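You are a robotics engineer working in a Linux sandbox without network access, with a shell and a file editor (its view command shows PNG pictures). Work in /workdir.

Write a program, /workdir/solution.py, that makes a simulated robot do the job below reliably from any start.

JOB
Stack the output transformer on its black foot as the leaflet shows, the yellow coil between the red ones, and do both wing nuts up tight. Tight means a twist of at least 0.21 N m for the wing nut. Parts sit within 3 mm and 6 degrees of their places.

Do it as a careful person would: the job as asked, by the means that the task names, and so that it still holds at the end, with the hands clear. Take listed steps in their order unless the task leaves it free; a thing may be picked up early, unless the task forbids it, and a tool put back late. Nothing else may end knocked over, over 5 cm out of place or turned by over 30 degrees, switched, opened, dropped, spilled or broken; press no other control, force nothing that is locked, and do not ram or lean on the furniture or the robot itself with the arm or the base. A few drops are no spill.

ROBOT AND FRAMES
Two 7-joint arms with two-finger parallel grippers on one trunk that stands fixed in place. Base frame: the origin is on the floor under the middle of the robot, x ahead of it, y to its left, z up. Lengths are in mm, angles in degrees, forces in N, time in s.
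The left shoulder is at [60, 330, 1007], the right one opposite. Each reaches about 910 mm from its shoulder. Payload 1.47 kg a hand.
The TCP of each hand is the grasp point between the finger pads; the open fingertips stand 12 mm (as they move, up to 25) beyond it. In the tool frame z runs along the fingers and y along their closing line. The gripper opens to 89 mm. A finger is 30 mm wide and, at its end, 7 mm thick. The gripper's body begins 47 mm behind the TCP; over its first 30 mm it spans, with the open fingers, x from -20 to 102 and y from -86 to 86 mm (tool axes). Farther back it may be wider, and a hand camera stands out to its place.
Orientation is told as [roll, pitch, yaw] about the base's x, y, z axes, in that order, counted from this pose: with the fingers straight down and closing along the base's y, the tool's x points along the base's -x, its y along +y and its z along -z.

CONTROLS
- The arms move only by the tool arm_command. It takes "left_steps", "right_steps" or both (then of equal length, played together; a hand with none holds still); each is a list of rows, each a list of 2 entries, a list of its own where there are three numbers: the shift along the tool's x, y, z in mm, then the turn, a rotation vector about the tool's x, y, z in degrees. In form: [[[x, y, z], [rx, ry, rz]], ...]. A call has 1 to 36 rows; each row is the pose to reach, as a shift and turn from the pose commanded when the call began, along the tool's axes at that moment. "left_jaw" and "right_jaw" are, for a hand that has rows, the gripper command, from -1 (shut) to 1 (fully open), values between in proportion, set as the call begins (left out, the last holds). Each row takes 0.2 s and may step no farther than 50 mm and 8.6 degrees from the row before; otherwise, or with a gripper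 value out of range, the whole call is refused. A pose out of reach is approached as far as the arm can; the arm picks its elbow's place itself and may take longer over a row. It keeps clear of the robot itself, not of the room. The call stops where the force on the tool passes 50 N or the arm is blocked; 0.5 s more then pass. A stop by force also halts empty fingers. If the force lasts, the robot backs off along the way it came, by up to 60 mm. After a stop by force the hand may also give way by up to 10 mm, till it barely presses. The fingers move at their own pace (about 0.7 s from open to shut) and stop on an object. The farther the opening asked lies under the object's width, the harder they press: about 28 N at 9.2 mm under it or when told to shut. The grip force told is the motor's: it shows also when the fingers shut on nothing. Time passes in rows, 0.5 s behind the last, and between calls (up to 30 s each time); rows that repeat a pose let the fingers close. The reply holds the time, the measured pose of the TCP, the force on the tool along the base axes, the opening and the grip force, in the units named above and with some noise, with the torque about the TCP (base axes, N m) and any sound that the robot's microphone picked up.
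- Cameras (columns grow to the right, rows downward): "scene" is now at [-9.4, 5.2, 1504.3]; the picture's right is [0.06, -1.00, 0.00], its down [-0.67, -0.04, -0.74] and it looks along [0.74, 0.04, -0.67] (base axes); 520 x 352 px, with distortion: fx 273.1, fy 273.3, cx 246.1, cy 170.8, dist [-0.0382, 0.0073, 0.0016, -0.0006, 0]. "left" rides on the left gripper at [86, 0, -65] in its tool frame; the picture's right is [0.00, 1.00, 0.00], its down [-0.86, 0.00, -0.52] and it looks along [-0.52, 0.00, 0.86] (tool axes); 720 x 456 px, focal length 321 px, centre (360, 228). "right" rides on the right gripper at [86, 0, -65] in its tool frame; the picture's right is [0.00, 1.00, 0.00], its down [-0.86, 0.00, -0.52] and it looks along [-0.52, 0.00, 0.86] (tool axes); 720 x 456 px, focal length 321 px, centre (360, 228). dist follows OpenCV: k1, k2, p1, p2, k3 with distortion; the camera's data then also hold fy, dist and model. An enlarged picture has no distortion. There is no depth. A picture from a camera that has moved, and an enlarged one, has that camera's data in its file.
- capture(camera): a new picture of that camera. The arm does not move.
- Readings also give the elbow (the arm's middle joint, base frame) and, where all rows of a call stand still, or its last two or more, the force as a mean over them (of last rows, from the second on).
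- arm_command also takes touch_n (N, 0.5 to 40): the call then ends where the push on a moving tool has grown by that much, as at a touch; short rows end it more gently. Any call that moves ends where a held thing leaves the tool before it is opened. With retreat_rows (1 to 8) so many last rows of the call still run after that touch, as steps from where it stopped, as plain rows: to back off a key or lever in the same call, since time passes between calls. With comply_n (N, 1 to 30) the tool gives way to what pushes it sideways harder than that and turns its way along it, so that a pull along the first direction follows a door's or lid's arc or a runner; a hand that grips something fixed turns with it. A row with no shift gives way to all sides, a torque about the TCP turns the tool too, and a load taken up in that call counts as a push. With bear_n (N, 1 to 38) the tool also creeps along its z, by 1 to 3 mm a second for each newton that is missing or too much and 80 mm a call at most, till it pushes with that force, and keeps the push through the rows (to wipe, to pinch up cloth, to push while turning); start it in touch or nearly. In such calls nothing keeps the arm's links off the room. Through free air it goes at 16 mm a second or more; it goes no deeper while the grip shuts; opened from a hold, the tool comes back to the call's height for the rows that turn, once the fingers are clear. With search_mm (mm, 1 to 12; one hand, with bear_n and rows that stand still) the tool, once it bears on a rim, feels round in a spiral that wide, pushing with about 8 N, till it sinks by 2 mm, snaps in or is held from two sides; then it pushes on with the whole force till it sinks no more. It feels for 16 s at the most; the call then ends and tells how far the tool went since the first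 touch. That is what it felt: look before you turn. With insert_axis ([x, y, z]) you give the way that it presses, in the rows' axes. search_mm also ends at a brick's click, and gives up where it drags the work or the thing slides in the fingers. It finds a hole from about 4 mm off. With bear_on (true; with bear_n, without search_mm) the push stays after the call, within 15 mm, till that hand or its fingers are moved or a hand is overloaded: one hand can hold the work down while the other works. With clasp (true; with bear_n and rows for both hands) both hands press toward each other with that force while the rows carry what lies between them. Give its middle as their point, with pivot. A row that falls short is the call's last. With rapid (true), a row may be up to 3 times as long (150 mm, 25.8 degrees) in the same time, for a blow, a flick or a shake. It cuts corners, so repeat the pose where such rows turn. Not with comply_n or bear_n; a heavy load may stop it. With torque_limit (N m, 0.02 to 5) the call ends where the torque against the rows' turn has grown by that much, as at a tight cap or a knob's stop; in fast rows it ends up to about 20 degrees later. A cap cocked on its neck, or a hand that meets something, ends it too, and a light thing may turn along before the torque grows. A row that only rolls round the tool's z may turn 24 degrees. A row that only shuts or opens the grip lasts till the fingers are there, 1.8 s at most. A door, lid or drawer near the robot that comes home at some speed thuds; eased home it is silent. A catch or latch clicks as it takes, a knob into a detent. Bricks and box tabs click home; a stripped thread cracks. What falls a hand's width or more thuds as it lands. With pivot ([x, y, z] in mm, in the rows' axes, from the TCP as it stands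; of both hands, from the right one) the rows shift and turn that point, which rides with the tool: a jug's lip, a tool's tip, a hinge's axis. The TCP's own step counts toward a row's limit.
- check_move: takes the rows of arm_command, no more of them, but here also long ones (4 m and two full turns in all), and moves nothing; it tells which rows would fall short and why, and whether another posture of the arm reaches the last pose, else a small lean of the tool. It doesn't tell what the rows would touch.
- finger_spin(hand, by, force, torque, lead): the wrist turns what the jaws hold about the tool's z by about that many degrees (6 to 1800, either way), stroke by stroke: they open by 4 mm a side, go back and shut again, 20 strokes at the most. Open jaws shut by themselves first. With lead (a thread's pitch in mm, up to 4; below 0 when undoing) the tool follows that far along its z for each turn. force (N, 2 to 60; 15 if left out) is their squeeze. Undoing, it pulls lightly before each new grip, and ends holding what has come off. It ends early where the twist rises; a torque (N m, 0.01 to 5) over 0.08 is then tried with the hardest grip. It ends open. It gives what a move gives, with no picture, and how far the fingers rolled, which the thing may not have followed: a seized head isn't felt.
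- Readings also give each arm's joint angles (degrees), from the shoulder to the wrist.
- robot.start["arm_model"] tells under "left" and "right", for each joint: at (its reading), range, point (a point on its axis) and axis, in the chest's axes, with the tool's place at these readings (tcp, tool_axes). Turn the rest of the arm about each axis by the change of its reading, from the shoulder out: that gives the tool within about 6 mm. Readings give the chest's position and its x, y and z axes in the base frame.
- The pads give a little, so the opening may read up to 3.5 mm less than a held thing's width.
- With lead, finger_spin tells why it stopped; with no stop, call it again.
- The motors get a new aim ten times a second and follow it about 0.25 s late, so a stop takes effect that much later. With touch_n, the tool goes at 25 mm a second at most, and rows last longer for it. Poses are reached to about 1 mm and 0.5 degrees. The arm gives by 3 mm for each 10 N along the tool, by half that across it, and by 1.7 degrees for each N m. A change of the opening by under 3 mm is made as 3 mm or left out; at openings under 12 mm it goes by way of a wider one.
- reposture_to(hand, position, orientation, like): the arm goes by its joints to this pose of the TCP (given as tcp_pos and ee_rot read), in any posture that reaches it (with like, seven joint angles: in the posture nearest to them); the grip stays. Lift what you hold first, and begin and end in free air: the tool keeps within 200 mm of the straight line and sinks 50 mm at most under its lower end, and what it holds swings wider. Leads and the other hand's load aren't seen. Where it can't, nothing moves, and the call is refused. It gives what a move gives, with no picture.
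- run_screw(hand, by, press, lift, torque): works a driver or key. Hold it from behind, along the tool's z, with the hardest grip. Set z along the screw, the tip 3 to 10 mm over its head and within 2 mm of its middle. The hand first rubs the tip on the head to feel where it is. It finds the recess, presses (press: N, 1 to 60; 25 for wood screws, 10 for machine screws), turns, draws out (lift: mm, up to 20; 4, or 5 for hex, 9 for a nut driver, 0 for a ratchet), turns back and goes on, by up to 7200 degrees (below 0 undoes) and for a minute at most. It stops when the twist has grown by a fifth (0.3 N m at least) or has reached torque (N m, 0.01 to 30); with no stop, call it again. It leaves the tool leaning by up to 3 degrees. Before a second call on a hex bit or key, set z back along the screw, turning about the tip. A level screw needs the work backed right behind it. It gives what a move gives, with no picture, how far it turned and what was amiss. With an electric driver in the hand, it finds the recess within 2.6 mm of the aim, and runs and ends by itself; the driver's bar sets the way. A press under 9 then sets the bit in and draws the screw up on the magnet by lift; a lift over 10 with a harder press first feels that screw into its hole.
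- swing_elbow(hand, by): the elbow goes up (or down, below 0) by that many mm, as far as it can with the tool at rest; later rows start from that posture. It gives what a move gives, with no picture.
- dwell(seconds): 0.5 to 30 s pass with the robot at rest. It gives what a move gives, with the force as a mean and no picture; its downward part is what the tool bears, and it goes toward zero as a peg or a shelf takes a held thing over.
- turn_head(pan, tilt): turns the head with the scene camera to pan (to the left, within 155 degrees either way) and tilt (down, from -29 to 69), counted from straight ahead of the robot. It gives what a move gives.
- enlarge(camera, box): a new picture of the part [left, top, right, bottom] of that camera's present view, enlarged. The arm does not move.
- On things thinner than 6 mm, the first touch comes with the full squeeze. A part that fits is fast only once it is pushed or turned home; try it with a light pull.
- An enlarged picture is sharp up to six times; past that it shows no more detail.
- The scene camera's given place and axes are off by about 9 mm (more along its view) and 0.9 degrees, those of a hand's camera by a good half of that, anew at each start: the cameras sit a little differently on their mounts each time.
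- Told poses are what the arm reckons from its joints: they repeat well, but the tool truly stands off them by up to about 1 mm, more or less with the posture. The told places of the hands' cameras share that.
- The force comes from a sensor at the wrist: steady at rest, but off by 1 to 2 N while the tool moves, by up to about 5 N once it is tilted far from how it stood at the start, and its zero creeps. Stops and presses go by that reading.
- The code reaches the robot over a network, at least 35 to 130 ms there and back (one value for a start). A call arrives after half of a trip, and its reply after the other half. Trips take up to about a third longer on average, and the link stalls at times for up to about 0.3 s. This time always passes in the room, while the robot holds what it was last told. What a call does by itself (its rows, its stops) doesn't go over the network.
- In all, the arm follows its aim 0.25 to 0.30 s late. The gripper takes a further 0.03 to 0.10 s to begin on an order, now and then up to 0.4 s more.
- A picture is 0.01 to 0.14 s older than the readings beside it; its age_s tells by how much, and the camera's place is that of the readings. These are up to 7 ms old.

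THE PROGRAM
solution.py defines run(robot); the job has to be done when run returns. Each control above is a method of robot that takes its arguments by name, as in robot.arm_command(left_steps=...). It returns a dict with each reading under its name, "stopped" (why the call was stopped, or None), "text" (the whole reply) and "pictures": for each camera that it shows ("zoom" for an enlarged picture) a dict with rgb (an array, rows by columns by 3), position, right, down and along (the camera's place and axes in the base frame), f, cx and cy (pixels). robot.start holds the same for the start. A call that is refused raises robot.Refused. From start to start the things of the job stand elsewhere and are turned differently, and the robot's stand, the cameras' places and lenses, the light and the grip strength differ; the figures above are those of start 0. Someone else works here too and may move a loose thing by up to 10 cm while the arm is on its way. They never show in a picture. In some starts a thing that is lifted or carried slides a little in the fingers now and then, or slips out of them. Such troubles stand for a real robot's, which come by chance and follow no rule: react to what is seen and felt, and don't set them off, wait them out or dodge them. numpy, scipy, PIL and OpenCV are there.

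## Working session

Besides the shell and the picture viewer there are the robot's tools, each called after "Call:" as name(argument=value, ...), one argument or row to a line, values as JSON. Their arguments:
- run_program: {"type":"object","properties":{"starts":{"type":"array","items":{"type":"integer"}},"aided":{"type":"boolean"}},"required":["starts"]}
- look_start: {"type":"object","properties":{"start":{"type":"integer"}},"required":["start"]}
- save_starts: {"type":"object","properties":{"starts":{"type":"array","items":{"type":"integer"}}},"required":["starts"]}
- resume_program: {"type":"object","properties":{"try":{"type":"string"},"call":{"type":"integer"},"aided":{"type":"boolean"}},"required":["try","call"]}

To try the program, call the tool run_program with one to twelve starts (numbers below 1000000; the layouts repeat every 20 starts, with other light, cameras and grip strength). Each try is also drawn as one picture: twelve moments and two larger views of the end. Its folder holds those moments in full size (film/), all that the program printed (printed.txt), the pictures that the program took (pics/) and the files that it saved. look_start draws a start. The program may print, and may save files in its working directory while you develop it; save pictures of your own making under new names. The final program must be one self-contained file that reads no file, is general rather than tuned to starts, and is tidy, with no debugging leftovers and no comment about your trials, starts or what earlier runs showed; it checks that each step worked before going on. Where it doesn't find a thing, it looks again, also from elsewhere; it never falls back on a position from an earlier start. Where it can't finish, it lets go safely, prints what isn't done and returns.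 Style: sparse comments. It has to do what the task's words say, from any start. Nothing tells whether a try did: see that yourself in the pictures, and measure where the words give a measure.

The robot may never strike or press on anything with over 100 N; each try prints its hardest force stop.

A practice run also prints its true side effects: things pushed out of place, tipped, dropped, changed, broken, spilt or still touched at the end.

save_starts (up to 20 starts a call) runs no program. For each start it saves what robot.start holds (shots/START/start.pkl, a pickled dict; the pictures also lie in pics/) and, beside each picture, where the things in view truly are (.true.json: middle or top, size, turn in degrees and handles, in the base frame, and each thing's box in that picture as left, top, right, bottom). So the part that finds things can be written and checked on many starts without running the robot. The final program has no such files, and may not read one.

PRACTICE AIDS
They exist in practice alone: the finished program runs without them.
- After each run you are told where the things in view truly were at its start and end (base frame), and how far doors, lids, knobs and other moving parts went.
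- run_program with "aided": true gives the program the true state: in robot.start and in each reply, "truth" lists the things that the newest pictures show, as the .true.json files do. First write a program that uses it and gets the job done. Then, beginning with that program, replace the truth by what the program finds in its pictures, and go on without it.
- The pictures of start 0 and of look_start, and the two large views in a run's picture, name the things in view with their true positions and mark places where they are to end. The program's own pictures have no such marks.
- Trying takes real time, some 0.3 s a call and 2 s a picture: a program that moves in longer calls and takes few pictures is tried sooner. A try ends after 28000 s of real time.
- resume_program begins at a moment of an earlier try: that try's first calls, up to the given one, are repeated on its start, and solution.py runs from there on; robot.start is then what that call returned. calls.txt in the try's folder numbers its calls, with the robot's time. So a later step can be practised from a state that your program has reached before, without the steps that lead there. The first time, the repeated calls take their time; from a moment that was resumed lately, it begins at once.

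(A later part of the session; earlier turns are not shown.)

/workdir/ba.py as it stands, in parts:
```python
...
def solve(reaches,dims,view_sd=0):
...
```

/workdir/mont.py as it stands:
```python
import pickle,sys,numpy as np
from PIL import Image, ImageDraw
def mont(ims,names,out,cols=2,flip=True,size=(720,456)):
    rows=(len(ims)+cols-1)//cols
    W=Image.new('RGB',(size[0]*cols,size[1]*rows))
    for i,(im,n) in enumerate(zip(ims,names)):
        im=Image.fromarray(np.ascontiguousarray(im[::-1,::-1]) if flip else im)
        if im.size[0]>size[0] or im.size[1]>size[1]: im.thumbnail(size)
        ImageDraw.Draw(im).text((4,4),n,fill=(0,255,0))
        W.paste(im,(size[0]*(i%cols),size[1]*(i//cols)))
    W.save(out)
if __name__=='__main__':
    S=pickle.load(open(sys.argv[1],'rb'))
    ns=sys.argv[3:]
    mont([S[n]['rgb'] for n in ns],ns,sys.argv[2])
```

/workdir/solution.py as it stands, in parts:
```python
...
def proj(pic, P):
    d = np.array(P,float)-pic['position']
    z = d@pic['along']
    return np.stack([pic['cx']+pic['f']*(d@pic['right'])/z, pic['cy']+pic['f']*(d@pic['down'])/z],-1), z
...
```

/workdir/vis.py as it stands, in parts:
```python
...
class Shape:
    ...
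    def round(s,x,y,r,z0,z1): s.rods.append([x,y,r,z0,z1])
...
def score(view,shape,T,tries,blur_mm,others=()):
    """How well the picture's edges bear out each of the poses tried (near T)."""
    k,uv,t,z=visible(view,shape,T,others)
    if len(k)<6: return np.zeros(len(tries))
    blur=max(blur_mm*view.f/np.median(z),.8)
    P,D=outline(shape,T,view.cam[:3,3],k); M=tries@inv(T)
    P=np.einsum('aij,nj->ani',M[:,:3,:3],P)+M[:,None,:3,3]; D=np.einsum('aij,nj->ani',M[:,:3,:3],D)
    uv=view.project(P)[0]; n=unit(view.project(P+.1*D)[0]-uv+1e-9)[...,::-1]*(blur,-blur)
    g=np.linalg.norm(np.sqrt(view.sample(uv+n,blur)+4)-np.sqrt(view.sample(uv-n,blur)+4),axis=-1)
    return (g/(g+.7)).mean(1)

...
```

```bash
cd /workdir
mkdir -p src && cat > src/1_geo.py <<'EOF'
"""Stacks the output transformer on its foot and does both wing nuts up."""
import cv2
import numpy as np
from numpy.linalg import inv, norm
from scipy.spatial.transform import Rotation

UP = np.array([0.0, 0.0, 1.0])


class Trouble(Exception):
    """A step did not work out."""


# ---------------------------------------------------------------- poses

def turn(v):
    return Rotation.from_rotvec(v, degrees=True).as_matrix()


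def turn_of(T):
    return Rotation.from_matrix(T[:3, :3]).as_rotvec(degrees=True)


def pose(p=(0, 0, 0), R=np.eye(3)):
    T = np.eye(4)
    T[:3, :3], T[:3, 3] = R, p
    return T


def step(x=0.0, y=0.0, z=0.0, rx=0.0, ry=0.0, rz=0.0):
    return pose((x, y, z), turn([rx, ry, rz]))


def step_of(T):
    return np.r_[T[:3, 3], turn_of(T)]


def framed(p, axes):
    return pose(p, Rotation.from_matrix(np.transpose(axes)).as_matrix())


def apply(T, P):
    return np.asarray(P) @ T[:3, :3].T + T[:3, 3]


def unit(v):
    return v / norm(v, axis=-1, keepdims=True)


def yaw_of(T):
    return np.degrees(np.arctan2(-T[0, 1], T[1, 1]))


def tilt_of(T):
    return np.degrees(np.arccos(np.clip(T[2, 2], -1, 1)))


def level(T):
    return step(*T[:3, 3], rz=yaw_of(T))


def wrap(angle, period=360):
    return (angle + period / 2) % period - period / 2


def spread(span, pitch):
    n = int(round(span / pitch))
    return np.arange(-n, n + 1) * pitch


def lattice(x=0, y=0, z=0, rx=0, ry=0, rz=0):
    d = np.stack(np.meshgrid(x, y, z, rx, ry, rz, indexing='ij'), -1).reshape(-1, 6)
    T = np.tile(np.eye(4), (len(d), 1, 1))
    T[:, :3, 3], T[:, :3, :3] = d[:, :3], turn(d[:, 3:])
    return T


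# ---------------------------------------------------------------- shapes

class Shape:
    """Points along a thing's edges, and the boxes and rods that it fills."""

    def __init__(self):
        self.marks = np.zeros((0, 7))
        self.boxes, self.rods = [], []

    def line(self, a, b, n, radius=0.0):
        a, b = np.array(a, float), np.array(b, float)
        rows = [np.r_[a + t * (b - a), unit(b - a), radius] for t in (np.arange(n) + 0.5) / n]
        self.marks = np.vstack([self.marks, rows])

    def ring(self, x, y, z, r, n):
        a = (np.arange(n) + 0.5) * 2 * np.pi / n
        rows = [[x + r * c, y + r * s, z, -s, c, 0, 0] for c, s in zip(np.cos(a), np.sin(a))]
        self.marks = np.vstack([self.marks, rows])

    def rect(self, x, a, b, z, na, nb, cut=1.0):
        for k in (-1, 1):
            self.line((x - a + cut, k * b, z), (x + a - cut, k * b, z), na)
            self.line((x + k * a, cut - b, z), (x + k * a, b - cut, z), nb)

    def posts(self, x, a, b, z0, z1, n):
        for i in (-1, 1):
            for k in (-1, 1):
                self.line((x + i * a, k * b, z0), (x + i * a, k * b, z1), n)

    def flanks(self, x, r, z0, z1, n):
        for k in (-1, 1):
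            self.line((x, 0, z0), (x, 0, z1), n, k * r)

    def box(self, a, b):
        self.boxes.append((np.minimum(a, b), np.maximum(a, b)))

    def rod(self, x, y, r, z0, z1):
        self.rods.append((x, y, r, z0, z1))


class Body:
    """A shape at a pose."""

    def __init__(self, shape, T):
        self.shape, self.T = shape, T

    def outline(self, eye):
        """Edge points and their directions in the body's frame, as seen from eye."""
        P, D, radius = np.split(self.shape.marks, (3, 6), axis=1)
        return P + radius * unit(np.cross(D, P - apply(inv(self.T), eye)) + 1e-9), D

    def hides(self, eye, P, grow):
        o = apply(inv(self.T), eye)
        d = apply(inv(self.T), P) - o
        d[abs(d) < 1e-9] = 1e-9
        out = np.zeros(len(P), bool)
        for lo, hi in self.shape.boxes:
            a, b = (lo - grow - o) / d, (hi + grow - o) / d
            out |= np.maximum(np.minimum(a, b).max(1), 0) < np.minimum(np.maximum(a, b).min(1), 1)
        for x, y, r, z0, z1 in self.shape.rods:
            e, dd = o[:2] - (x, y), (d[:, :2] ** 2).sum(1)
            mid = -d[:, :2] @ e / dd
            half = np.sqrt(np.maximum(mid ** 2 - (e @ e - (r + grow) ** 2) / dd, 0))
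            a, b = (z0 - grow - o[2]) / d[:, 2], (z1 + grow - o[2]) / d[:, 2]
            enter = np.maximum(np.maximum(mid - half, np.minimum(a, b)), 0)
            out |= enter < np.minimum(np.minimum(mid + half, np.maximum(a, b)), 1)
        return out


EOF
cat > src/3_see.py <<'EOF'
# ---------------------------------------------------------------- fitting shapes to pictures

MOUNT = framed((86, 0, -65), [(0, 1, 0), (-0.856, 0, -0.517), (-0.517, 0, 0.856)])


class View:
    """A picture; lens.T corrects the told place of its camera."""

    def __init__(self, picture, lens, width=None):
        self.rgb, self.lens = picture['rgb'], lens
        self.f, self.centre = picture['f'], np.array([picture['cx'], picture['cy']])
        self.size = np.array(self.rgb.shape[1::-1])
        self.told = framed(picture['position'], [picture[k] for k in ('right', 'down', 'along')])
        self.tool = self.told @ inv(MOUNT)
        self.fingers = [] if width is None else [Body(finger_bulk(width), self.tool)]
        self.blurred = {}

    @property
    def camera(self):
        return self.told @ self.lens.T

    def project(self, P):
        Q = apply(inv(self.camera), P)
        return self.centre + self.f * Q[..., :2] / np.maximum(Q[..., 2:], 1), Q[..., 2]

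    def sample(self, uv, blur):
        blur = min((0.8, 1.6, 3.2, 6.4), key=lambda b: abs(np.log(b / blur)))
        if blur not in self.blurred:
            self.blurred[blur] = np.sqrt(cv2.GaussianBlur(self.rgb.astype('f4'), (0, 0), blur) + 4)
        rows = (uv - 0.5).astype('f4').reshape(-1, uv.shape[-2], 2)
        out = [cv2.remap(self.blurred[blur], rows[i:i + 30000], None, cv2.INTER_LINEAR,
                         borderMode=cv2.BORDER_REPLICATE) for i in range(0, len(rows), 30000)]
        return np.concatenate(out).reshape(*uv.shape[:-1], 3)

    def visible(self, body, others):
        eye = self.camera[:3, 3]
        P, D = body.outline(eye)
        W = apply(body.T, P)
        uv, depth = self.project(W)
        ok = (depth > 15) & (uv > 4).all(1) & (uv < self.size - 4).all(1)
        ok &= norm(np.cross(D @ body.T[:3, :3].T, unit(W - eye)), axis=1) > 0.2
        ok &= ~body.hides(eye, W, -0.2)
        for other in self.fingers + list(others):
            if other is not body:
                ok &= ~other.hides(eye, W, 0.4)
        return P[ok], D[ok]

    def edges(self, body, others, reach):
        """Each visible point, the plane of sight through the edge found near it, and its pixel size."""
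        P, D = self.visible(body, others)
        if len(P) == 0:
            return P, D, np.zeros(0), np.zeros(0, bool)
        uv, depth = self.project(apply(body.T, P))
        t = unit(self.project(apply(body.T, P + 0.1 * D))[0] - uv)
        n, scale = t[:, ::-1] * (1, -1), self.f / depth
        pitch = np.maximum(reach * scale / 10, 0.4)
        across = (np.arange(-12, 13) * pitch[:, None])[:, None, :, None] * n[:, None, None]
        along = (np.linspace(-1, 1, 5) * np.maximum(0.35 * scale, 1.5)[:, None])[:, :, None, None]
        blur = max(np.median(pitch), 0.8)
        profile = self.sample(uv[:, None, None] + across + along * t[:, None, None], blur).mean(1)
        g = norm(profile[:, 2:] - profile[:, :-2], axis=2) / (2 * pitch[:, None]) * max(blur, 1.2)
        peak = (g[:, 1:-1] >= g[:, :-2]) & (g[:, 1:-1] > g[:, 2:])
        worth = np.sqrt(g[:, 1:-1]) * peak * np.exp(-0.5 * (np.arange(-10, 11) / 7) ** 2)
        i, j = np.arange(len(P)), worth.argmax(1) + 1
        a, b, c = g[i, j - 1], g[i, j], g[i, j + 1]
        off = (j - 11 + 0.5 * (a - c) / np.minimum(a - 2 * b + c, -1e-6)) * pitch
        ray = np.c_[(uv + off[:, None] * n - self.centre) / self.f, np.ones(len(P))]
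        planes = unit(np.cross(ray, np.c_[t, np.zeros(len(P))]))
        return P, planes, 1 / scale, (worth.max(1) > 0) & (b > 0.06)

    def contrast(self, body, others, steps, blur_mm):
        """Summed edge strength along the outline, for each step away from the body's pose."""
        P, D = self.visible(body, others)
        if len(P) < 6:
            return np.zeros(len(steps))
        keep = slice(None, None, len(P) // 120 + 1)
        T = body.T @ steps
        W, D = (np.einsum('aij,nj->ani', T[:, :3, :3], v[keep]) for v in (P, D))
        uv, depth = self.project(W + T[:, None, :3, 3])
        blur = max(blur_mm * self.f / np.median(depth), 0.8)
        n = unit(self.project(W + T[:, None, :3, 3] + 0.1 * D)[0] - uv + 1e-9)[..., ::-1] * (blur, -blur)
        g = norm(self.sample(uv + n, blur) - self.sample(uv - n, blur), axis=-1)
        return (g / (g + 0.7)).mean(1) * len(P)


def snap(views, body, others, steps, blur_mm):
    body.T = body.T @ steps[sum(v.contrast(body, others, steps, blur_mm) for v in views).argmax()]


def refine(sights, priors, others=(), reaches=(2, 1.2, 0.7, 0.5)):
    """Moves the bodies (or lenses) in priors, {body: (pose, spread)}, till the outlines of the
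    (view, body) sights lie on the pictures' edges. Gives the share of points that then do."""
    slot = {body: slice(6 * i, 6 * i + 6) for i, body in enumerate(priors)}
    stiffness = np.concatenate([1 / np.square(sd, dtype=float) for _, sd in priors.values()])
    for reach in reaches:
        found = [view.edges(body, others, reach) for view, body in sights]
        for _ in range(3):
            H = np.diag(stiffness)
            b = stiffness * np.concatenate([step_of(inv(T) @ k.T) for k, (T, _) in priors.items()])
            hits = 0
            for (view, body), (P, planes, pixel, seen) in zip(sights, found):
                M = inv(view.camera) @ body.T
                Q, own = apply(M, P), planes @ M[:3, :3]
                miss = (Q * planes).sum(1)
                J = np.zeros((len(P), len(b)))
                if body in slot:
                    J[:, slot[body]] = np.c_[own, np.radians(np.cross(P, own))]
                if view.lens in slot:
                    J[:, slot[view.lens]] = -np.c_[planes, np.radians(np.cross(Q, planes))]
                soft = np.maximum(reach / 3, 0.7 * pixel)
                weight = seen / (1 + (miss / soft) ** 2) ** 2 / (0.2 + pixel) ** 2
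                H, b = H + J.T @ (J * weight[:, None]), b + J.T @ (weight * miss)
                hits += (seen & (abs(miss) < np.maximum(0.22, 0.7 * pixel))).sum()
            move = -np.linalg.solve(H, b)
            for body in priors:
                body.T = body.T @ step(*move[slot[body]])
    return hits / max(sum(len(f[0]) for f in found), 20)


EOF
cat > src/2_parts.py <<'EOF'
# ---------------------------------------------------------------- the parts
# Frames: origin at the bottom's middle, x along the foot's length, z up. Sizes in mm.

STUD_X, STUD_TOP, POCKET_Z = 54.0, 103.0, 4.0
BOARD_HALF = (400.0, 140.0)


def foot_shape():
    s = Shape()
    s.rect(0, 42.0, 16.1, 10.7, 16, 6, 2)
    s.rect(0, 40.65, 14.75, 10.7, 8, 3, 3)
    for k in (-1, 1):
        s.line((-34, k * 39.85, 3.55), (34, k * 39.85, 3.55), 12)
        s.line((-40, k * 16.1, 3.55), (40, k * 16.1, 3.55), 8)
        s.flanks(k * STUD_X, 2.96, 10, STUD_TOP - 20, 20)
        s.ring(k * STUD_X, 0, STUD_TOP + 0.1, 1.98, 12)
        s.rod(k * STUD_X, 0, 2.96, 0, STUD_TOP - 1)
        s.rod(k * STUD_X, 0, 5.5, 0, 7.5)
    s.box((-75, -40, 0), (75, 40, 3.55))
    s.box((-42, -16.1, 0), (42, 16.1, POCKET_Z))
    for k in (-1, 1):
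        s.box((-42, k * 14.8, 0), (42, k * 16.1, 10.7))
        s.box((k * 40.7, -16.1, 0), (k * 42, 16.1, 10.7))
    return s


def core_shape():
    s = Shape()
    for x, a, n in ((0, 12.56, 8), (31.75, 6.2, 4), (-31.75, 6.2, 4)):
        s.rect(x, a, 12.41, 50.8, n, 8)
        s.posts(x, a, 12.41, 14.6, 48.8, 6)
        s.box((x - a, -12.41, 0), (x + a, 12.41, 50.8))
    for i in (-1, 1):
        for k in (-1, 1):
            s.line((i * 13.6, k * 12.41, 12.62), (i * 24.5, k * 12.41, 12.62), 3)
    s.box((-37.94, -12.41, 0), (37.94, 12.41, 12.62))
    return s


def coil_shape():
    s = Shape()
    s.rect(0, 24.72, 27.02, 12.09, 12, 12, 5.5)
    s.rect(0, 13.23, 13.05, 12.09, 10, 10)
    s.rect(0, 24.72, 27.02, 0, 5, 5, 6)
    s.box((-24.72, -27.02, 0), (24.72, 27.02, 12.09))
    return s


def bar_shape():
    s = Shape()
    s.rect(0, 37.91, 12.32, 12.58, 20, 10)
    s.rect(0, 37.91, 12.32, 0.12, 8, 5)
    s.posts(0, 37.91, 12.32, 1, 11.5, 3)
    s.box((-37.91, -12.32, 0.12), (37.91, 12.32, 12.58))
    return s


def channel_shape():
    s = Shape()
    s.rect(0, 66.76, 16.42, 11.86, 28, 10)
    for k in (-1, 1):
        s.ring(k * STUD_X, 0, 11.86, 3.73, 16)
        s.line((-64.7, k * 16.42, 0), (64.7, k * 16.42, 0), 10)
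    s.box((-66.76, -16.42, 0), (66.76, 16.42, 11.86))
    return s


def strip_shape():
    s = Shape()
    s.rect(0, 66.92, 16.88, 3.6, 28, 10)
    s.rect(0, 66.92, 16.88, 0, 10, 5)
    for k in (-1, 1):
        s.ring(k * STUD_X, 0, 3.6, 3.68, 16)
        for x in (-18, 0, 18):
            s.ring(x, k * 9, 10.39, 2.19, 6)
            s.rod(x, k * 9, 2.19, 3.6, 10.39)
    s.box((-66.92, -16.88, 0), (66.92, 16.88, 3.6))
    return s


def sleeve_shape(outer=8.03, inner=3.5, height=13.94):
    s = Shape()
    s.ring(0, 0, height, outer, 32)
    s.ring(0, 0, height, inner, 20)
    s.ring(0, 0, 0, outer, 24)
    s.flanks(0, outer, 1, height - 1, 5)
    s.rod(0, 0, outer, 0, height)
    return s


def nut_shape():
    s = sleeve_shape(6.8, 3.3, 8.95)
    wing = [(7.15, 2.48), (11.85, 3.87), (16.42, 10.88), (15.48, 16.84), (11, 17.33), (8.02, 12.77)]
    for e in (-1, 1):
        for y in (-1.25, 1.25):
            for (x0, z0), (x1, z1), n in zip(wing, wing[1:], (2, 3, 3, 2, 4)):
                s.line((e * x0, y, z0), (e * x1, y, z1), n)
        for x0, x1, z0, z1 in ((6, 10, 3.5, 11), (9, 12.5, 4.8, 14), (12, 15.7, 10, 16.3)):
            s.box((e * x0, -1.25, z0), (e * x1, 1.25, z1))
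    return s


def tip_z(width):
    """How far the fingertips stand beyond the TCP."""
    return np.sqrt(55 ** 2 - (width / 2 - 8.9) ** 2) - 30.04


def finger_bulk(width):
    s, tip = Shape(), tip_z(width)
    for k in (-1, 1):
        for x, thick, back, front in ((15.5, 7.5, 45, 0), (9, 14, 45, 7), (16, 26, 90, 38)):
            s.box((-x, k * (width / 2 + 0.7), tip - back), (x, k * (width / 2 + thick), tip - front))
    return s


EOF
cat > lib.py <<'EOF'
import glob,pickle
for _f in sorted(glob.glob('/workdir/src/*.py')): exec(compile(open(_f).read(),_f,'exec'))
np.set_printoptions(precision=2,suppress=True,linewidth=200)
from mont import mont
def draw(view,body,others=(),im=None,col=(0,255,0)):
    im=(255*(view.rgb/255.)**.7).astype('u1') if im is None else im
    P,D=view.visible(body,others)
    if len(P)==0: return im
    uv=view.project(apply(body.T,P))[0]; t=unit(view.project(apply(body.T,P+.1*D))[0]-uv)
    for p,d in zip(uv-.5,t): cv2.line(im,tuple(((p-2*d)*16).round().astype(int)),tuple(((p+2*d)*16).round().astype(int)),col,1,cv2.LINE_AA,4)
    return im
EOF
cat > t.py <<'EOF'
from lib import *
M={}
for f in sorted(glob.glob('runs/008*/S.pkl')):
    S=pickle.load(open(f,'rb'))
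    for side in('left','right'):
        lens=Body(None,np.eye(4)); T0=step(656,170,765,rz=-90) if side=='left' else step(696,-50,757,rz=-90)
        b=Body(bar_shape() if side=='left' else foot_shape(),T0.copy())
        V=[View(S[f'{side}_cal{i}'],lens,88.7) for i in range(4)]
        g=lattice(spread(6,1.5),spread(6,1.5),spread(15,1.5))
        tot=sum(v.contrast(b,(),inv(b.T)@v.told@inv(g)@inv(v.told)@b.T,1.) for v in V); lens.T=g[tot.argmax()]
        q=refine([(v,b) for v in V],{lens:(np.eye(4),[9]*3+[2]*3),b:(T0,[3,3,.05,.02,.02,1])},reaches=(3,2,2,1.5,1,1,.7))
        print(f[13:16],side[0],step_of(lens.T),step_of(inv(T0)@b.T)[[0,1,5]],round(q,2)); M[f,side]=lens.T
pickle.dump(M,open('mounts.pkl','wb'))
EOF
time python3 t.py
```

```text
t10 l [-5.28  7.27  4.31 -0.17 -0.14 -0.69] [-0.23  0.76  0.42] 0.88
t10 r [ 1.78  1.11  2.08 -0.04 -0.19  0.  ] [ 0.25  0.27 -0.53] 0.76
t10 l [ 2.29  1.26  7.16 -0.2   0.13  0.05] [ 0.1  -0.87  0.05] 0.88
t10 r [-6.54  0.02 -8.56 -0.44 -0.17  0.03] [ 0.67 -0.73 -0.04] 0.84
t10 l [ 1.38  4.95 -2.79 -0.01  0.35 -0.35] [-0.38 -1.41  0.14] 0.78
t10 r [-2.25  0.02  0.78 -0.41 -0.24  0.26] [-0.23 -1.18 -0.1 ] 0.79
t10 l [ 0.93  0.64  2.11 -0.76  0.61 -0.62] [-0.35 -0.76  0.52] 0.83
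t10 r [-2.83  5.31 -9.89 -0.34  0.19 -0.01] [-0.33 -0.79  0.19] 0.78
t10 l [ 1.39  3.77  7.52 -0.01  0.05 -1.23] [3.01 1.18 0.89] 0.8
t10 r [ 4.97 -3.49  0.63 -0.08  0.55 -0.47] [1.05 0.19 0.37] 0.75
t10 l [ 5.84 -1.11  6.09  0.33 -0.24 -0.48] [0.26 0.61 0.41] 0.9
t10 r [-1.65  3.69  9.4  -0.17  0.08 -0.43] [1.08 0.98 0.5 ] 0.81
t11 l [-1.76 -3.43 -1.98  0.33  0.55 -0.37] [0.35 0.04 0.29] 0.85
t11 r [-4.81  5.56 -8.02 -0.2  -0.4   0.47] [ 0.5  -0.45 -0.38] 0.81
t11 l [ 1.35  1.42 -0.09 -0.11 -0.33 -0.88] [ 0.1  -0.63  0.37] 0.89
t11 r [-0.01  0.1  -8.64 -0.26 -0.51  0.05] [ 0.23 -0.54 -0.35] 0.73
t11 l [ 0.62  0.91  2.51  0.06 -0.8  -0.58] [-0.15  0.73  0.19] 0.9
t11 r [ 4.77  3.96  6.2  -0.63 -0.75  0.67] [-0.06  0.21 -0.79] 0.7
t11 l [ 0.13 -2.1  -0.13 -0.11 -0.09 -0.33] [-0.06  0.29 -0.14] 0.88
t11 r [-2.78 -2.11 11.41  0.26 -0.14 -0.51] [-0.98 -0.26  0.31] 0.82
t11 l [-2.14 -4.01 -3.19  0.49 -0.44  0.19] [-0.32 -0.57  0.38] 0.87
t11 r [ 4.37 -4.24  0.97 -0.4  -0.11  0.04] [-0.15 -0.17 -0.14] 0.77
t11 l [-0.76 -2.25  1.42 -0.21 -0.25 -0.83] [ 0.09 -1.95  0.49] 0.87
t11 r [ 4.26  0.38  4.56 -0.28  0.32  0.21] [ 0.54 -0.66  0.07] 0.8
real	0m7.006s
user	0m6.918s
sys	0m0.258s
```

```bash
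cd /workdir && cat > t.py <<'EOF'
from lib import *
M=pickle.load(open('mounts.pkl','rb'))
f='runs/008_start100/S.pkl'; S=pickle.load(open(f,'rb'))
v=View(S['left_fin0'],Body(None,M[f,'left']))
C=inv(v.tool)@v.camera
def bp(x,y,axis,val):
    d=C[:3,:3]@np.r_[(np.array([720-x,456-y])-v.centre)/v.f,1]; o=C[:3,3]
    if axis==1: val*=np.sign(d[1])
    return o+d*(val-o[axis])/d[axis]
for n,x,y,a,val in(('A0',220,0,1,44.35),('A1',184,133,1,44.35),('B1',247,388,1,44.35),('padtip',270,396,1,44.35),('padnear',510,0,1,44.35),('C0',278,415,2,12),('C1',365,417,2,12),('D0',378,410,1,51.35),('D1',650,0,1,51.35)): print(n,bp(x,y,a,val))
fs=sorted(glob.glob('runs/008*/S.pkl'))
ims=[];ns=[]
for f in fs[1:7]:
    S=pickle.load(open(f,'rb'))
    for k in('left_fin0','right_fin1'): ims.append((255*(S[k]['rgb']/255.)**.6).astype('u1')); ns.append(f[14:17]+k)
mont(ims,ns,'pics/m.png',cols=4,size=(360,228))
EOF
time python3 t.py
```

```text
A0 [-18.56 -44.35   0.82]
A1 [-16.25 -44.35  10.85]
B1 [  9.86 -44.35  11.09]
padtip [ 12.97 -44.35   8.35]
padnear [ 15.27 -44.35 -22.57]
C0 [ 11.49 -46.5   12.  ]
C1 [ 11.57 -52.53  12.  ]
D0 [ 14.01 -51.35   8.43]
D1 [ 14.75 -51.35 -22.32]
real	0m0.988s
user	0m1.116s
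sys	0m0.068s
```

View /workdir/pics/m.png

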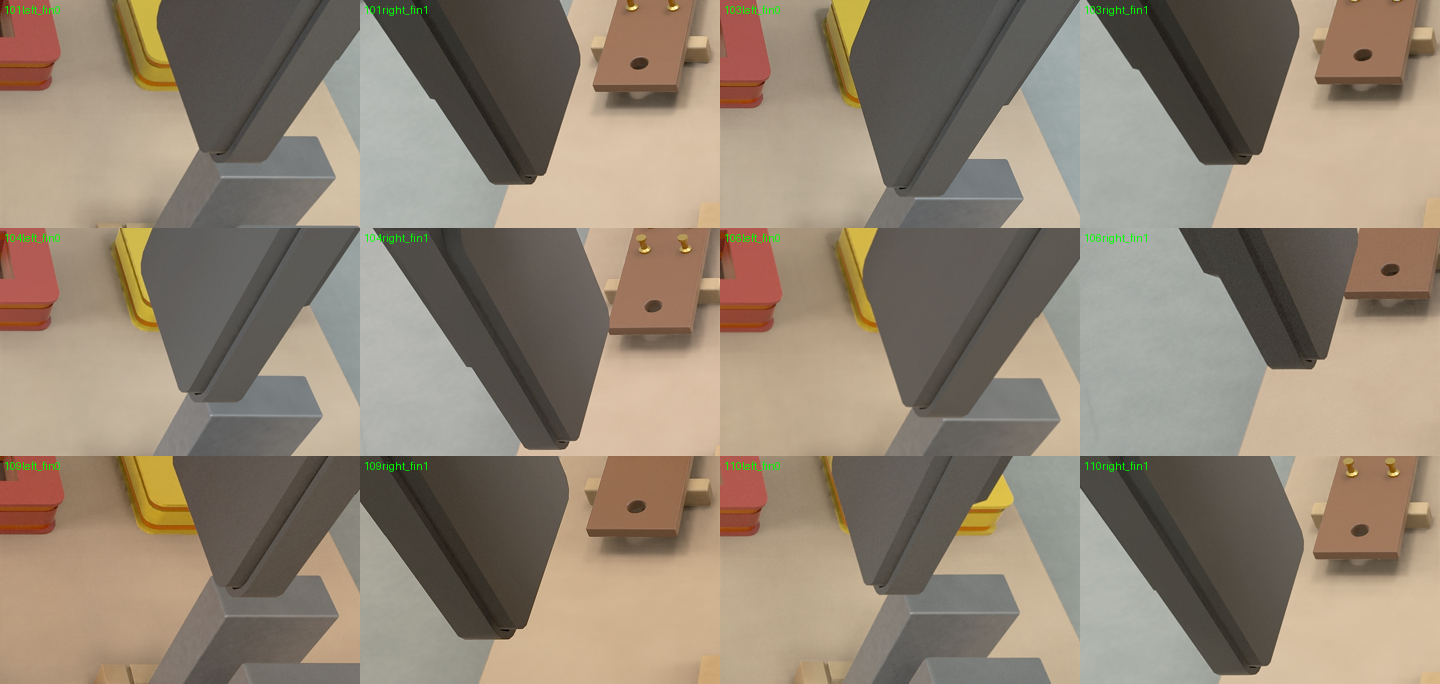

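```bash
cd /workdir && cat > t.py <<'EOF'
from lib import *
from scipy.optimize import least_squares
M=pickle.load(open('mounts.pkl','rb'))
def fshape(p):
    Ax,Ay,By,Bz,Cx,Cz,Dx,Dy=p; s=Shape()
    for k in(-1,1):
        s.line((Ax,k*Ay,-14),(Ax,k*Ay,7),10); s.line((-11,k*By,Bz),(10,k*By,Bz),12)
        s.line((Cx,k*47.3,Cz),(Cx,k*50.7,Cz),8); s.line((Dx,k*Dy,-3),(Dx,k*Dy,7),10)
    return s
p0=np.array([-15.5,44.35,44.35,11,14,11,15,51.5]); p=p0.copy()
D=[]
for (f,side),T in M.items():
    S=pickle.load(open(f,'rb')); lens=Body(None,T.copy())
    V=[View(S[f'{side}_fin{i}'],lens) for i in range(2)]
    D.append((f,side,T,lens,V))
for it,reach in enumerate((2,1.2,.7,.5)):
    obs=[]
    for f,side,T,lens,V in D:
        b=Body(fshape(p),V[0].tool)
        q=refine([(v,b) for v in V],{lens:(T,[1,1,1,.05,.05,.05])},reaches=(2,1.2,.7,.5))
        o=[]
        for v in V:
            P,pl,px,seen=v.edges(b,(),reach); idx=[np.argmin(norm(b.shape.marks[:,:3]-x,axis=1)) for x in P]
            o.append((np.array(idx)[seen],pl[seen]))
        obs.append((np.concatenate([a for a,_ in o]),np.concatenate([a for _,a in o]),q))
    def res(x):
        P=fshape(x[:8]).marks[:,:3]; out=[(x[:8]-p0)/2]
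        for i,((f,side,T,lens,V),(idx,pl,q)) in enumerate(zip(D,obs)):
            d=x[8+6*i:14+6*i]; Q=apply(inv(MOUNT@T@step(*d)),P[idx]); r=(Q*pl).sum(1)/.1
            out+=[r/(1+r*r)**.25,d/np.array([.4,.6,.6,.15,.15,.15])]
        return np.concatenate(out)
    x=np.r_[p,np.concatenate([step_of(inv(T)@lens.T) for f,side,T,lens,V in D])]
    x=least_squares(res,x,max_nfev=8).x; p=x[:8]; print(p,np.mean([o[2] for o in obs]))
for i,(f,side,T,lens,V) in enumerate(D):
    d=x[8+6*i:14+6*i]; E=MOUNT@T@step(*d)@inv(MOUNT@T)
    print(f[14:17],side[0],round(obs[i][2],2),step_of(E),end='\n' if i%2 else '   ')
EOF
time python3 t.py
```

```text
[-16.    44.98  44.99  11.52  14.42  10.8   14.98  51.87] 0.8621429601598823
[-16.1   44.97  44.99  11.55  14.27  10.93  14.91  51.92] 0.8603738716774147
[-15.18  44.55  44.66  11.05  14.81  10.44  15.38  51.59] 0.856114643209852
[-14.61  44.28  44.35  10.51  15.2    9.97  15.86  51.21] 0.8699833241492859
100 l 0.81 [ 0.88 -0.83 -0.35  0.01  0.03  0.14]   100 r 0.69 [-0.32  0.31 -0.6   0.07 -0.16 -0.08]
101 l 1.0 [ 0.03  0.2   0.4  -0.04  0.04 -0.  ]   101 r 1.0 [-0.09  0.1  -0.15  0.03  0.02 -0.02]
103 l 1.0 [ 0.27 -0.19  1.35 -0.18  0.09  0.13]   103 r 1.0 [-0.01  0.25  1.13  0.09  0.11 -0.09]
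104 l 0.82 [ 0.08 -0.22  0.74 -0.15 -0.04  0.12]   104 r 1.0 [-0.29  0.1  -0.21 -0.04  0.    0.14]
106 l 0.68 [ 1.45 -0.53 -1.65  0.07 -0.07  0.24]   106 r 0.87 [-0.31 -0.2   0.18 -0.1   0.05  0.25]
109 l 0.7 [-0.11 -0.48  0.78 -0.21  0.03  0.12]   109 r 0.81 [-0.21  0.06 -0.4  -0.13 -0.    0.26]
110 l 0.98 [ 0.26 -0.34 -0.07 -0.11 -0.04  0.25]   110 r 0.89 [-0.07  0.08 -0.23  0.15  0.01 -0.2 ]
113 l 0.71 [-0.7  -0.81  0.48  0.15  0.04  0.09]   113 r 1.0 [-0.37 -0.13  0.1   0.12  0.04 -0.14]
115 l 0.7 [ 0.2  -0.55 -0.09  0.03  0.04  0.06]   115 r 0.84 [-0.2   0.43 -0.19 -0.04  0.08 -0.14]
116 l 1.0 [-0.15 -0.29 -0.33 -0.05 -0.    0.06]   116 r 0.87 [-0.1  -0.07 -0.47 -0.1   0.02  0.24]
118 l 0.7 [ 0.06 -0.45  0.01 -0.12  0.05  0.05]   118 r 1.0 [-0.49 -0.02 -0.35  0.09  0.04 -0.04]
119 l 0.8 [ 0.61 -0.41  1.3   0.16  0.12  0.09]   119 r 1.0 [-0.15 -0.04 -0.02 -0.02  0.05  0.09]
real	0m8.863s
user	0m11.848s
sys	0m0.473s
```

```bash
cd /workdir && python3 - <<'EOF'
import re
s=open('t.py').read()
s=s.replace("p0=np.array([-15.5,44.35,44.35,11,14,11,15,51.5])","p0=np.array([-14.6,44.35,44.35,10.5,15,10.2,15.5,51.35])").replace("(x[:8]-p0)/2]","(x[:8]-p0)/np.array([2,.02,.02,2,2,2,2,2])]").replace("(2,1.2,.7,.5)):","(2,1.2,.7,.5,.5,.5)):").replace("max_nfev=8","max_nfev=30,x_scale='jac'").replace("reaches=(2,1.2,.7,.5))","reaches=(3,2,1.2,.7,.5))")
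s+='''
ims=[];ns=[]
for i in (0,1,8,10,14,16):
    f,side,T,lens,V=D[i]; b=Body(fshape(p),V[0].tool)
    for v in V: ims.append(draw(v,b)); ns.append(f[14:17]+side)
mont(ims,ns,'pics/m.png',cols=4,size=(360,228))
'''
open('t.py','w').write(s)
EOF
time python3 t.py
```

```text
[-14.61  44.35  44.35  10.43  15.31   9.82  15.91  51.17] 0.8602322482432486
[-14.72  44.35  44.35  10.47  15.25   9.87  15.85  51.21] 0.8616233830524495
[-14.73  44.35  44.35  10.48  15.43   9.73  15.86  51.23] 0.8471687906740047
[-14.73  44.35  44.35  10.51  15.21   9.99  15.87  51.21] 0.850626605913574
[-14.73  44.35  44.35  10.5   15.21   9.99  15.88  51.21] 0.8485910817006305
[-14.74  44.35  44.35  10.5   15.23   9.96  15.88  51.2 ] 0.8492631247113831
100 l 0.79 [ 0.9  -0.83 -0.36  0.02  0.03  0.15]   100 r 0.73 [-0.28  0.28 -0.75  0.15 -0.16 -0.14]
101 l 1.0 [ 0.05  0.19  0.39 -0.04  0.03 -0.01]   101 r 1.0 [-0.07  0.1  -0.16  0.03  0.02 -0.01]
103 l 1.0 [ 0.29 -0.19  1.34 -0.18  0.09  0.13]   103 r 1.0 [ 0.01  0.25  1.13  0.09  0.11 -0.09]
104 l 0.73 [-0.02 -0.23  0.63 -0.23  0.04  0.31]   104 r 1.0 [-0.27  0.09 -0.22 -0.04 -0.    0.14]
106 l 0.67 [ 1.47 -0.53 -1.65  0.06 -0.06  0.24]   106 r 0.87 [-0.29 -0.2   0.17 -0.1   0.04  0.25]
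109 l 0.7 [-0.06 -0.47  0.79 -0.19  0.02  0.1 ]   109 r 0.79 [-0.18  0.06 -0.41 -0.13 -0.    0.27]
110 l 0.87 [ 0.28 -0.34 -0.08 -0.11 -0.06  0.24]   110 r 0.89 [-0.05  0.08 -0.24  0.15  0.01 -0.2 ]
113 l 0.7 [-0.78 -0.75  0.48  0.22  0.02  0.04]   113 r 1.0 [-0.34 -0.13  0.08  0.11  0.03 -0.14]
115 l 0.7 [ 0.21 -0.55 -0.1   0.02  0.04  0.06]   115 r 0.61 [-0.19  0.36  0.19  0.2   0.14 -0.28]
116 l 1.0 [-0.13 -0.29 -0.33 -0.04 -0.01  0.05]   116 r 0.86 [-0.08 -0.07 -0.49 -0.1   0.01  0.24]
118 l 0.7 [ 0.15 -0.48  0.   -0.17  0.05  0.08]   118 r 1.0 [-0.47 -0.02 -0.36  0.09  0.03 -0.04]
119 l 0.78 [ 0.54 -0.45  1.28  0.1   0.12  0.15]   119 r 1.0 [-0.13 -0.04 -0.03 -0.02  0.05  0.1 ]
real	0m35.349s
user	0m49.870s
sys	0m0.533s
```

View /workdir/pics/m.png

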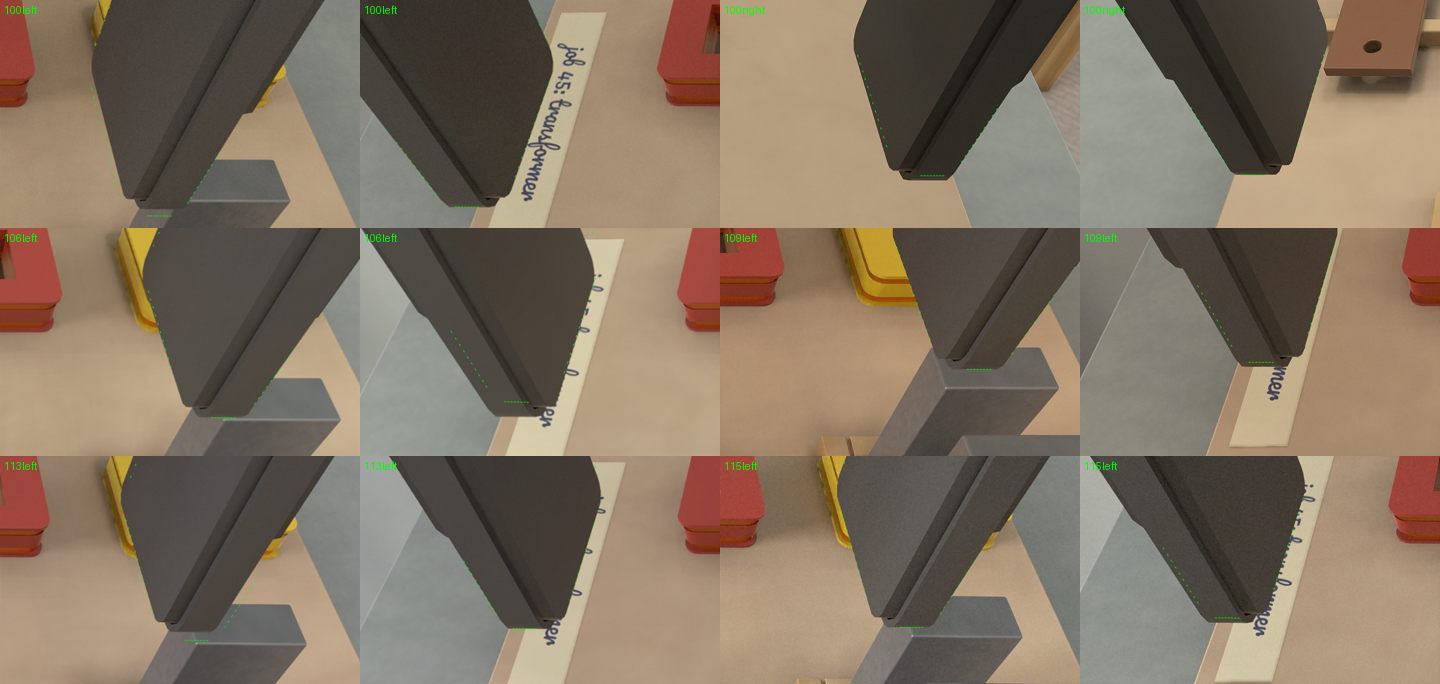

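```bash
cd /workdir && cat > t.py <<'EOF'
from lib import *
from scipy.optimize import least_squares
M=pickle.load(open('mounts.pkl','rb'))
def fshape(p):
    Ax,Ay,By,Bz,Cx,Cz,Dx,Dy=p; s=Shape()
    for k in(-1,1):
        s.line((Ax,k*Ay,-14),(Ax,k*Ay,7),10); s.line((-11,k*By,Bz),(10,k*By,Bz),12)
        s.line((Cx,k*47.3,Cz),(Cx,k*50.7,Cz),8); s.line((Dx,k*Dy,-3),(Dx,k*Dy,7),10)
    return s
p=np.array([-14.73,44.35,44.35,10.5,15.22,9.98,15.87,51.21])
out=[]
for (f,side),T in M.items():
    S=pickle.load(open(f,'rb')); lens=Body(None,np.eye(4))
    T0=step(656,170,765,rz=-90) if side=='left' else step(696,-50,757,rz=-90)
    b=Body(bar_shape() if side=='left' else foot_shape(),T0.copy())
    V=[View(S[f'{side}_cal{i}'],lens,88.7) for i in range(4)]
    lens.T=T.copy()
    q0=refine([(v,b) for v in V],{lens:(np.eye(4),[9]*3+[2]*3),b:(T0,[3,3,.05,.02,.02,.01])},reaches=(2,2,1.5,1,1,.7))
    T=lens.T.copy()
    F=[View(S[f'{side}_fin{i}'],lens) for i in range(2)]; fb=Body(fshape(p),F[0].tool.copy())
    lens.T=np.eye(4)
    g=lattice(spread(12,1.5),spread(12,1.5),spread(18,1.5))
    tot=sum(v.contrast(fb,(),inv(fb.T)@v.told@inv(g)@inv(v.told)@fb.T,1.) for v in F); lens.T=g[tot.argmax()]
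    q=refine([(v,fb) for v in F],{lens:(np.eye(4),[5,5,8,.5,.5,.5])},reaches=(3,2,1.2,.7,.5))
    E1=step_of(MOUNT@lens.T@inv(MOUNT@T))
    q2=refine([(v,fb) for v in F]+[(V[0],b)],{lens:(np.eye(4),[5,5,8,.5,.5,.5]),b:(b.T,[3,3,3,.02,.02,1])},reaches=(2,1.2,.7,.5))
    E2=step_of(MOUNT@lens.T@inv(MOUNT@T))
    print(f[14:17],side[0],'%.2f %.2f %.2f'%(q0,q,q2),E1,E2); out.append(np.r_[E1,E2])
out=np.array(out); print(out.mean(0)); print(out.std(0))
EOF
time python3 t.py
```

```text
100 l 0.87 1.00 0.91 [ 0.89 -0.6   0.23 -0.31  0.05  0.09] [ 0.89 -0.6   0.23 -0.3  -0.06  0.09]
100 r 0.71 1.00 0.82 [-0.25  0.3  -0.95  0.18  0.06  0.02] [-0.24  0.17 -0.96 -0.05  0.06 -0.19]
101 l 0.87 1.00 0.98 [0.02 0.23 0.41 0.02 0.15 0.  ] [ 0.02  0.22  0.4   0.01 -0.06 -0.01]
101 r 0.84 1.00 0.78 [-0.06  0.11 -0.15  0.05  0.34  0.03] [-0.06  0.09 -0.16  0.   -0.02 -0.01]
103 l 0.78 1.00 0.94 [ 0.25 -0.09  1.37 -0.04 -0.06  0.12] [ 0.25 -0.1   1.36 -0.05 -0.2   0.11]
103 r 0.79 1.00 0.66 [-0.03  0.2   1.15  0.02  0.35 -0.05] [-0.03  0.22  1.15  0.05  0.32 -0.02]
104 l 0.75 1.00 0.90 [-0.13  1.04  0.56  0.68  0.57  0.35] [-0.13  1.04  0.55  0.68  0.42  0.34]
104 r 0.76 1.00 0.84 [-0.26  0.15 -0.17  0.11  0.18  0.06] [-0.26  0.09 -0.17 -0.02  0.03 -0.05]
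106 l 0.63 1.00 0.91 [ 2.33 -0.23 -2.38 -0.07 -0.68  0.35] [ 2.34 -0.22 -2.38 -0.05 -0.79  0.36]
106 r 0.75 1.00 0.81 [-0.32 -0.18  0.19  0.02  0.13  0.18] [-0.31 -0.2   0.18 -0.01  0.05  0.15]
109 l 0.81 1.00 0.97 [-0.21 -0.06  0.69 -0.09 -0.13 -0.14] [-0.21 -0.07  0.68 -0.1  -0.21 -0.15]
109 r 0.76 1.00 0.84 [-0.26  0.13 -0.39 -0.01  0.14 -0.06] [-0.26  0.1  -0.39 -0.07 -0.06 -0.11]
110 l 0.86 1.00 0.99 [ 0.27  0.05  0.    0.33 -0.29  0.32] [ 0.27  0.05 -0.01  0.34 -0.46  0.32]
110 r 0.82 1.00 0.84 [-0.02  0.02 -0.23  0.03  0.1   0.03] [-0.02 -0.01 -0.23 -0.01  0.02 -0.01]
113 l 0.88 1.00 0.90 [ 0.1  -1.08  0.54 -0.47  0.05  0.09] [ 0.1  -1.08  0.54 -0.47  0.01  0.09]
113 r 0.70 1.00 0.81 [-0.35 -0.18  0.11 -0.04  0.27 -0.01] [-0.35 -0.16  0.1   0.    0.07  0.02]
115 l 0.91 1.00 0.91 [-0.25 -0.81 -0.07 -0.54  0.01 -0.2 ] [-0.25 -0.81 -0.07 -0.54 -0.02 -0.2 ]
115 r 0.66 1.00 0.74 [-0.    0.11  0.29 -0.05  0.47 -0.2 ] [-0.01  0.2   0.31  0.12  0.77 -0.05]
116 l 0.90 1.00 0.96 [-0.18 -0.38 -0.34 -0.2   0.11  0.16] [-0.18 -0.38 -0.35 -0.2  -0.02  0.16]
116 r 0.82 1.00 0.85 [-0.06 -0.06 -0.53 -0.07 -0.08  0.06] [-0.07 -0.08 -0.53 -0.09 -0.07  0.03]
118 l 0.83 1.00 0.99 [ 0.27 -0.35  0.08 -0.25 -0.4  -0.15] [ 0.27 -0.34  0.08 -0.25 -0.46 -0.14]
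118 r 0.78 1.00 0.77 [-0.46 -0.02 -0.34  0.05  0.43  0.01] [-0.45 -0.07 -0.36 -0.04  0.28 -0.09]
119 l 0.54 1.00 0.95 [-1.08 -4.81 -0.1  -2.51  1.26  0.43] [-1.08 -4.8  -0.11 -2.5   1.17  0.44]
119 r 0.80 1.00 0.78 [-0.18 -0.03 -0.01  0.01  0.28  0.12] [-0.19 -0.01 -0.02  0.05  0.05  0.16]
[ 0.   -0.27 -0.   -0.13  0.14  0.07  0.   -0.28 -0.01 -0.15  0.03  0.05]
[0.59 1.03 0.71 0.55 0.36 0.17 0.59 1.02 0.71 0.54 0.38 0.17]
real	0m6.891s
user	0m6.980s
sys	0m0.204s
```

```bash
cd /workdir && cat >> src/2_parts.py <<'EOF'
def finger_edges():
    """Outline of the fully open fingers, in the tool's frame."""
    s = Shape()
    for k in (-1, 1):
        s.line((-14.49, k * 44.35, -14), (-14.57, k * 44.35, 7), 10)
        s.line((-11, k * 44.35, 10.55), (10, k * 44.35, 10.63), 12)
        s.line((15.37, k * 47.3, 10.13), (15.37, k * 50.7, 10.13), 8)
        s.line((16.07, k * 51.21, -3), (16.03, k * 51.21, 7), 10)
    return s


EOF
cat >> src/3_see.py <<'EOF'
def calibrate(views):
    """Finds how the camera sits on its mount from close-ups of the open fingers."""
    lens, fingers = views[0].lens, Body(finger_edges(), views[0].tool)
    lens.T = np.eye(4)
    shifts = lattice(spread(15, 1.5), spread(15, 1.5), spread(24, 1.5))
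    steps = MOUNT @ inv(shifts) @ inv(MOUNT)
    lens.T = shifts[sum(v.contrast(fingers, (), steps, 1.0) for v in views).argmax()]
    prior = {lens: (np.eye(4), [5, 5, 8, 0.5, 0.5, 0.5])}
    return refine([(v, fingers) for v in views], prior, reaches=(3, 2, 1.2, 0.7, 0.5))


EOF
cat > t.py <<'EOF'
from lib import *
L={}
st={}
pts=dict(board=[(600,60,757),(780,60,757),(600,-150,757),(790,-160,757),(600,-380,757),(720,240,757)],table=[(860,100,745),(860,-250,745)],foot=[(696-28,-50,760.5),(696+28,-50,760.5)],core=[(756,170,807.8)],bar=[(656,170,777.6)],red=[(706+20,305,769)],yellow=[(788+20,305,769)],
 channel=[(711,-260,774),(711,-290,774),(711,-230,774)],strip=[(781,-295,768.6),(781,-225,768.6)],collar=[(641+5.7,-230,771),(641+5.7,-290,771)],nut=[(691,-405,766),(771,-405,766),(691,-415,766),(771,-415,766)],wood=[(696,28,763),(696,-128,763)])
for f in sorted(glob.glob('runs/008*/S.pkl')):
    S=pickle.load(open(f,'rb'))
    for side in('left','right'):
        lens=Body(None,np.eye(4)); q=calibrate([View(S[f'{side}_fin{i}'],lens) for i in range(2)]); L[f,side]=lens.T
        v=View(S[side+'_survey'],lens,88.7); im=np.log(cv2.GaussianBlur(v.rgb.astype('f4'),(0,0),.6)+3)
        def at(P):
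            P=np.array(P,float); uv,z=v.project(P); ok=(uv>2).all(1)&(uv<v.size-2).all(1)&~v.fingers[0].hides(v.camera[:3,3],P,2)
            u=uv[ok].astype(int); c=im[u[:,1],u[:,0]]; return np.c_[c[:,1],c[:,0]-c[:,1],c[:,1]-c[:,2]]
        b=np.median(at(pts['board']),0); st.setdefault('abs',[]).append(b[None])
        for k in pts: st.setdefault(k,[]).append(at(pts[k])-b)
pickle.dump(L,open('lens.pkl','wb'))
for k in st:
    a=np.concatenate(st[k]); print(k.ljust(8),len(a),a.mean(0),a.std(0),a.min(0),a.max(0))
# scene
ims=[];a=[];t=[]
for i in range(20):
    s=pickle.load(open(f'shots/{i}/start.pkl','rb')); p=s['pictures']['scene']
    v=View(p,Body(None,np.eye(4))); im=np.log(cv2.GaussianBlur(v.rgb.astype('f4'),(0,0),.6)+3)
    def at(P):
        u=v.project(np.array(P,float))[0].astype(int); c=im[u[:,1],u[:,0]]; return np.median(np.c_[c[:,1],c[:,0]-c[:,1],c[:,1]-c[:,2]],0)
    a.append(at([(600,60,757),(780,60,757),(600,-150,757),(590,-50,757),(790,-50,757)])); t.append(at([(880,0,745),(880,-100,745),(880,100,745)]))
    if i<6: ims.append(p['rgb'])
a=np.array(a);t=np.array(t); print('scene board',a.mean(0),a.min(0),a.max(0)); print('scene table',t.mean(0),t.min(0),t.max(0)); print(p.keys(),p['dist'])
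mont(ims,list('012345'),'pics/m.png',cols=3,flip=False,size=(480,325))
EOF
time python3 t.py
```

```text
abs      24 [4.96 0.19 0.26] [0.1  0.03 0.04] [4.79 0.12 0.19] [5.14 0.25 0.33]
board    115 [-0.  0.  0.] [0.1  0.01 0.01] [-0.24 -0.03 -0.03] [0.36 0.02 0.03]
table    27 [-0.06 -0.23 -0.21] [0.12 0.01 0.01] [-0.27 -0.24 -0.22] [ 0.22 -0.21 -0.18]
foot     48 [-0.86 -0.16 -0.2 ] [0.27 0.02 0.02] [-1.36 -0.21 -0.24] [-0.2  -0.12 -0.17]
core     12 [-0.53 -0.19 -0.24] [0.06 0.01 0.01] [-0.64 -0.21 -0.28] [-0.38 -0.17 -0.22]
bar      12 [-0.61 -0.18 -0.24] [0.05 0.01 0.01] [-0.7  -0.2  -0.26] [-0.54 -0.16 -0.22]
red      12 [-1.27  0.99 -0.08] [0.07 0.03 0.02] [-1.39  0.94 -0.11] [-1.11  1.04 -0.06]
yellow   12 [0.02 0.05 1.3 ] [0.1  0.   0.05] [-0.08  0.04  1.22] [0.32 0.06 1.4 ]
channel  36 [ 0.19 -0.21 -0.22] [0.06 0.01 0.01] [ 0.03 -0.23 -0.24] [ 0.3  -0.19 -0.2 ]
strip    24 [-0.33  0.12 -0.06] [0.09 0.02 0.02] [-0.61  0.08 -0.09] [-0.18  0.18  0.03]
collar   24 [ 0.42 -0.15 -0.17] [0.07 0.01 0.01] [ 0.28 -0.17 -0.2 ] [ 0.56 -0.14 -0.14]
nut      48 [ 0.29 -0.03  0.38] [0.22 0.1  0.19] [-0.13 -0.2  -0.09] [0.67 0.09 0.6 ]
wood     48 [-0.21  0.07  0.14] [0.21 0.03 0.06] [-0.83 -0.07 -0.1 ] [0.07 0.13 0.25]
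scene board [4.95 0.2  0.26] [4.55 0.15 0.19] [5.24 0.27 0.33]
scene table [ 4.87 -0.02  0.05] [ 4.61 -0.07 -0.02] [5.17 0.05 0.11]
dict_keys(['position', 'right', 'down', 'along', 'f', 'cx', 'cy', 'fy', 'dist', 'model', 'age_s', 'rgb']) [-0.04  0.01  0.   -0.    0.  ]
real	0m11.469s
user	0m11.412s
sys	0m0.519s
```

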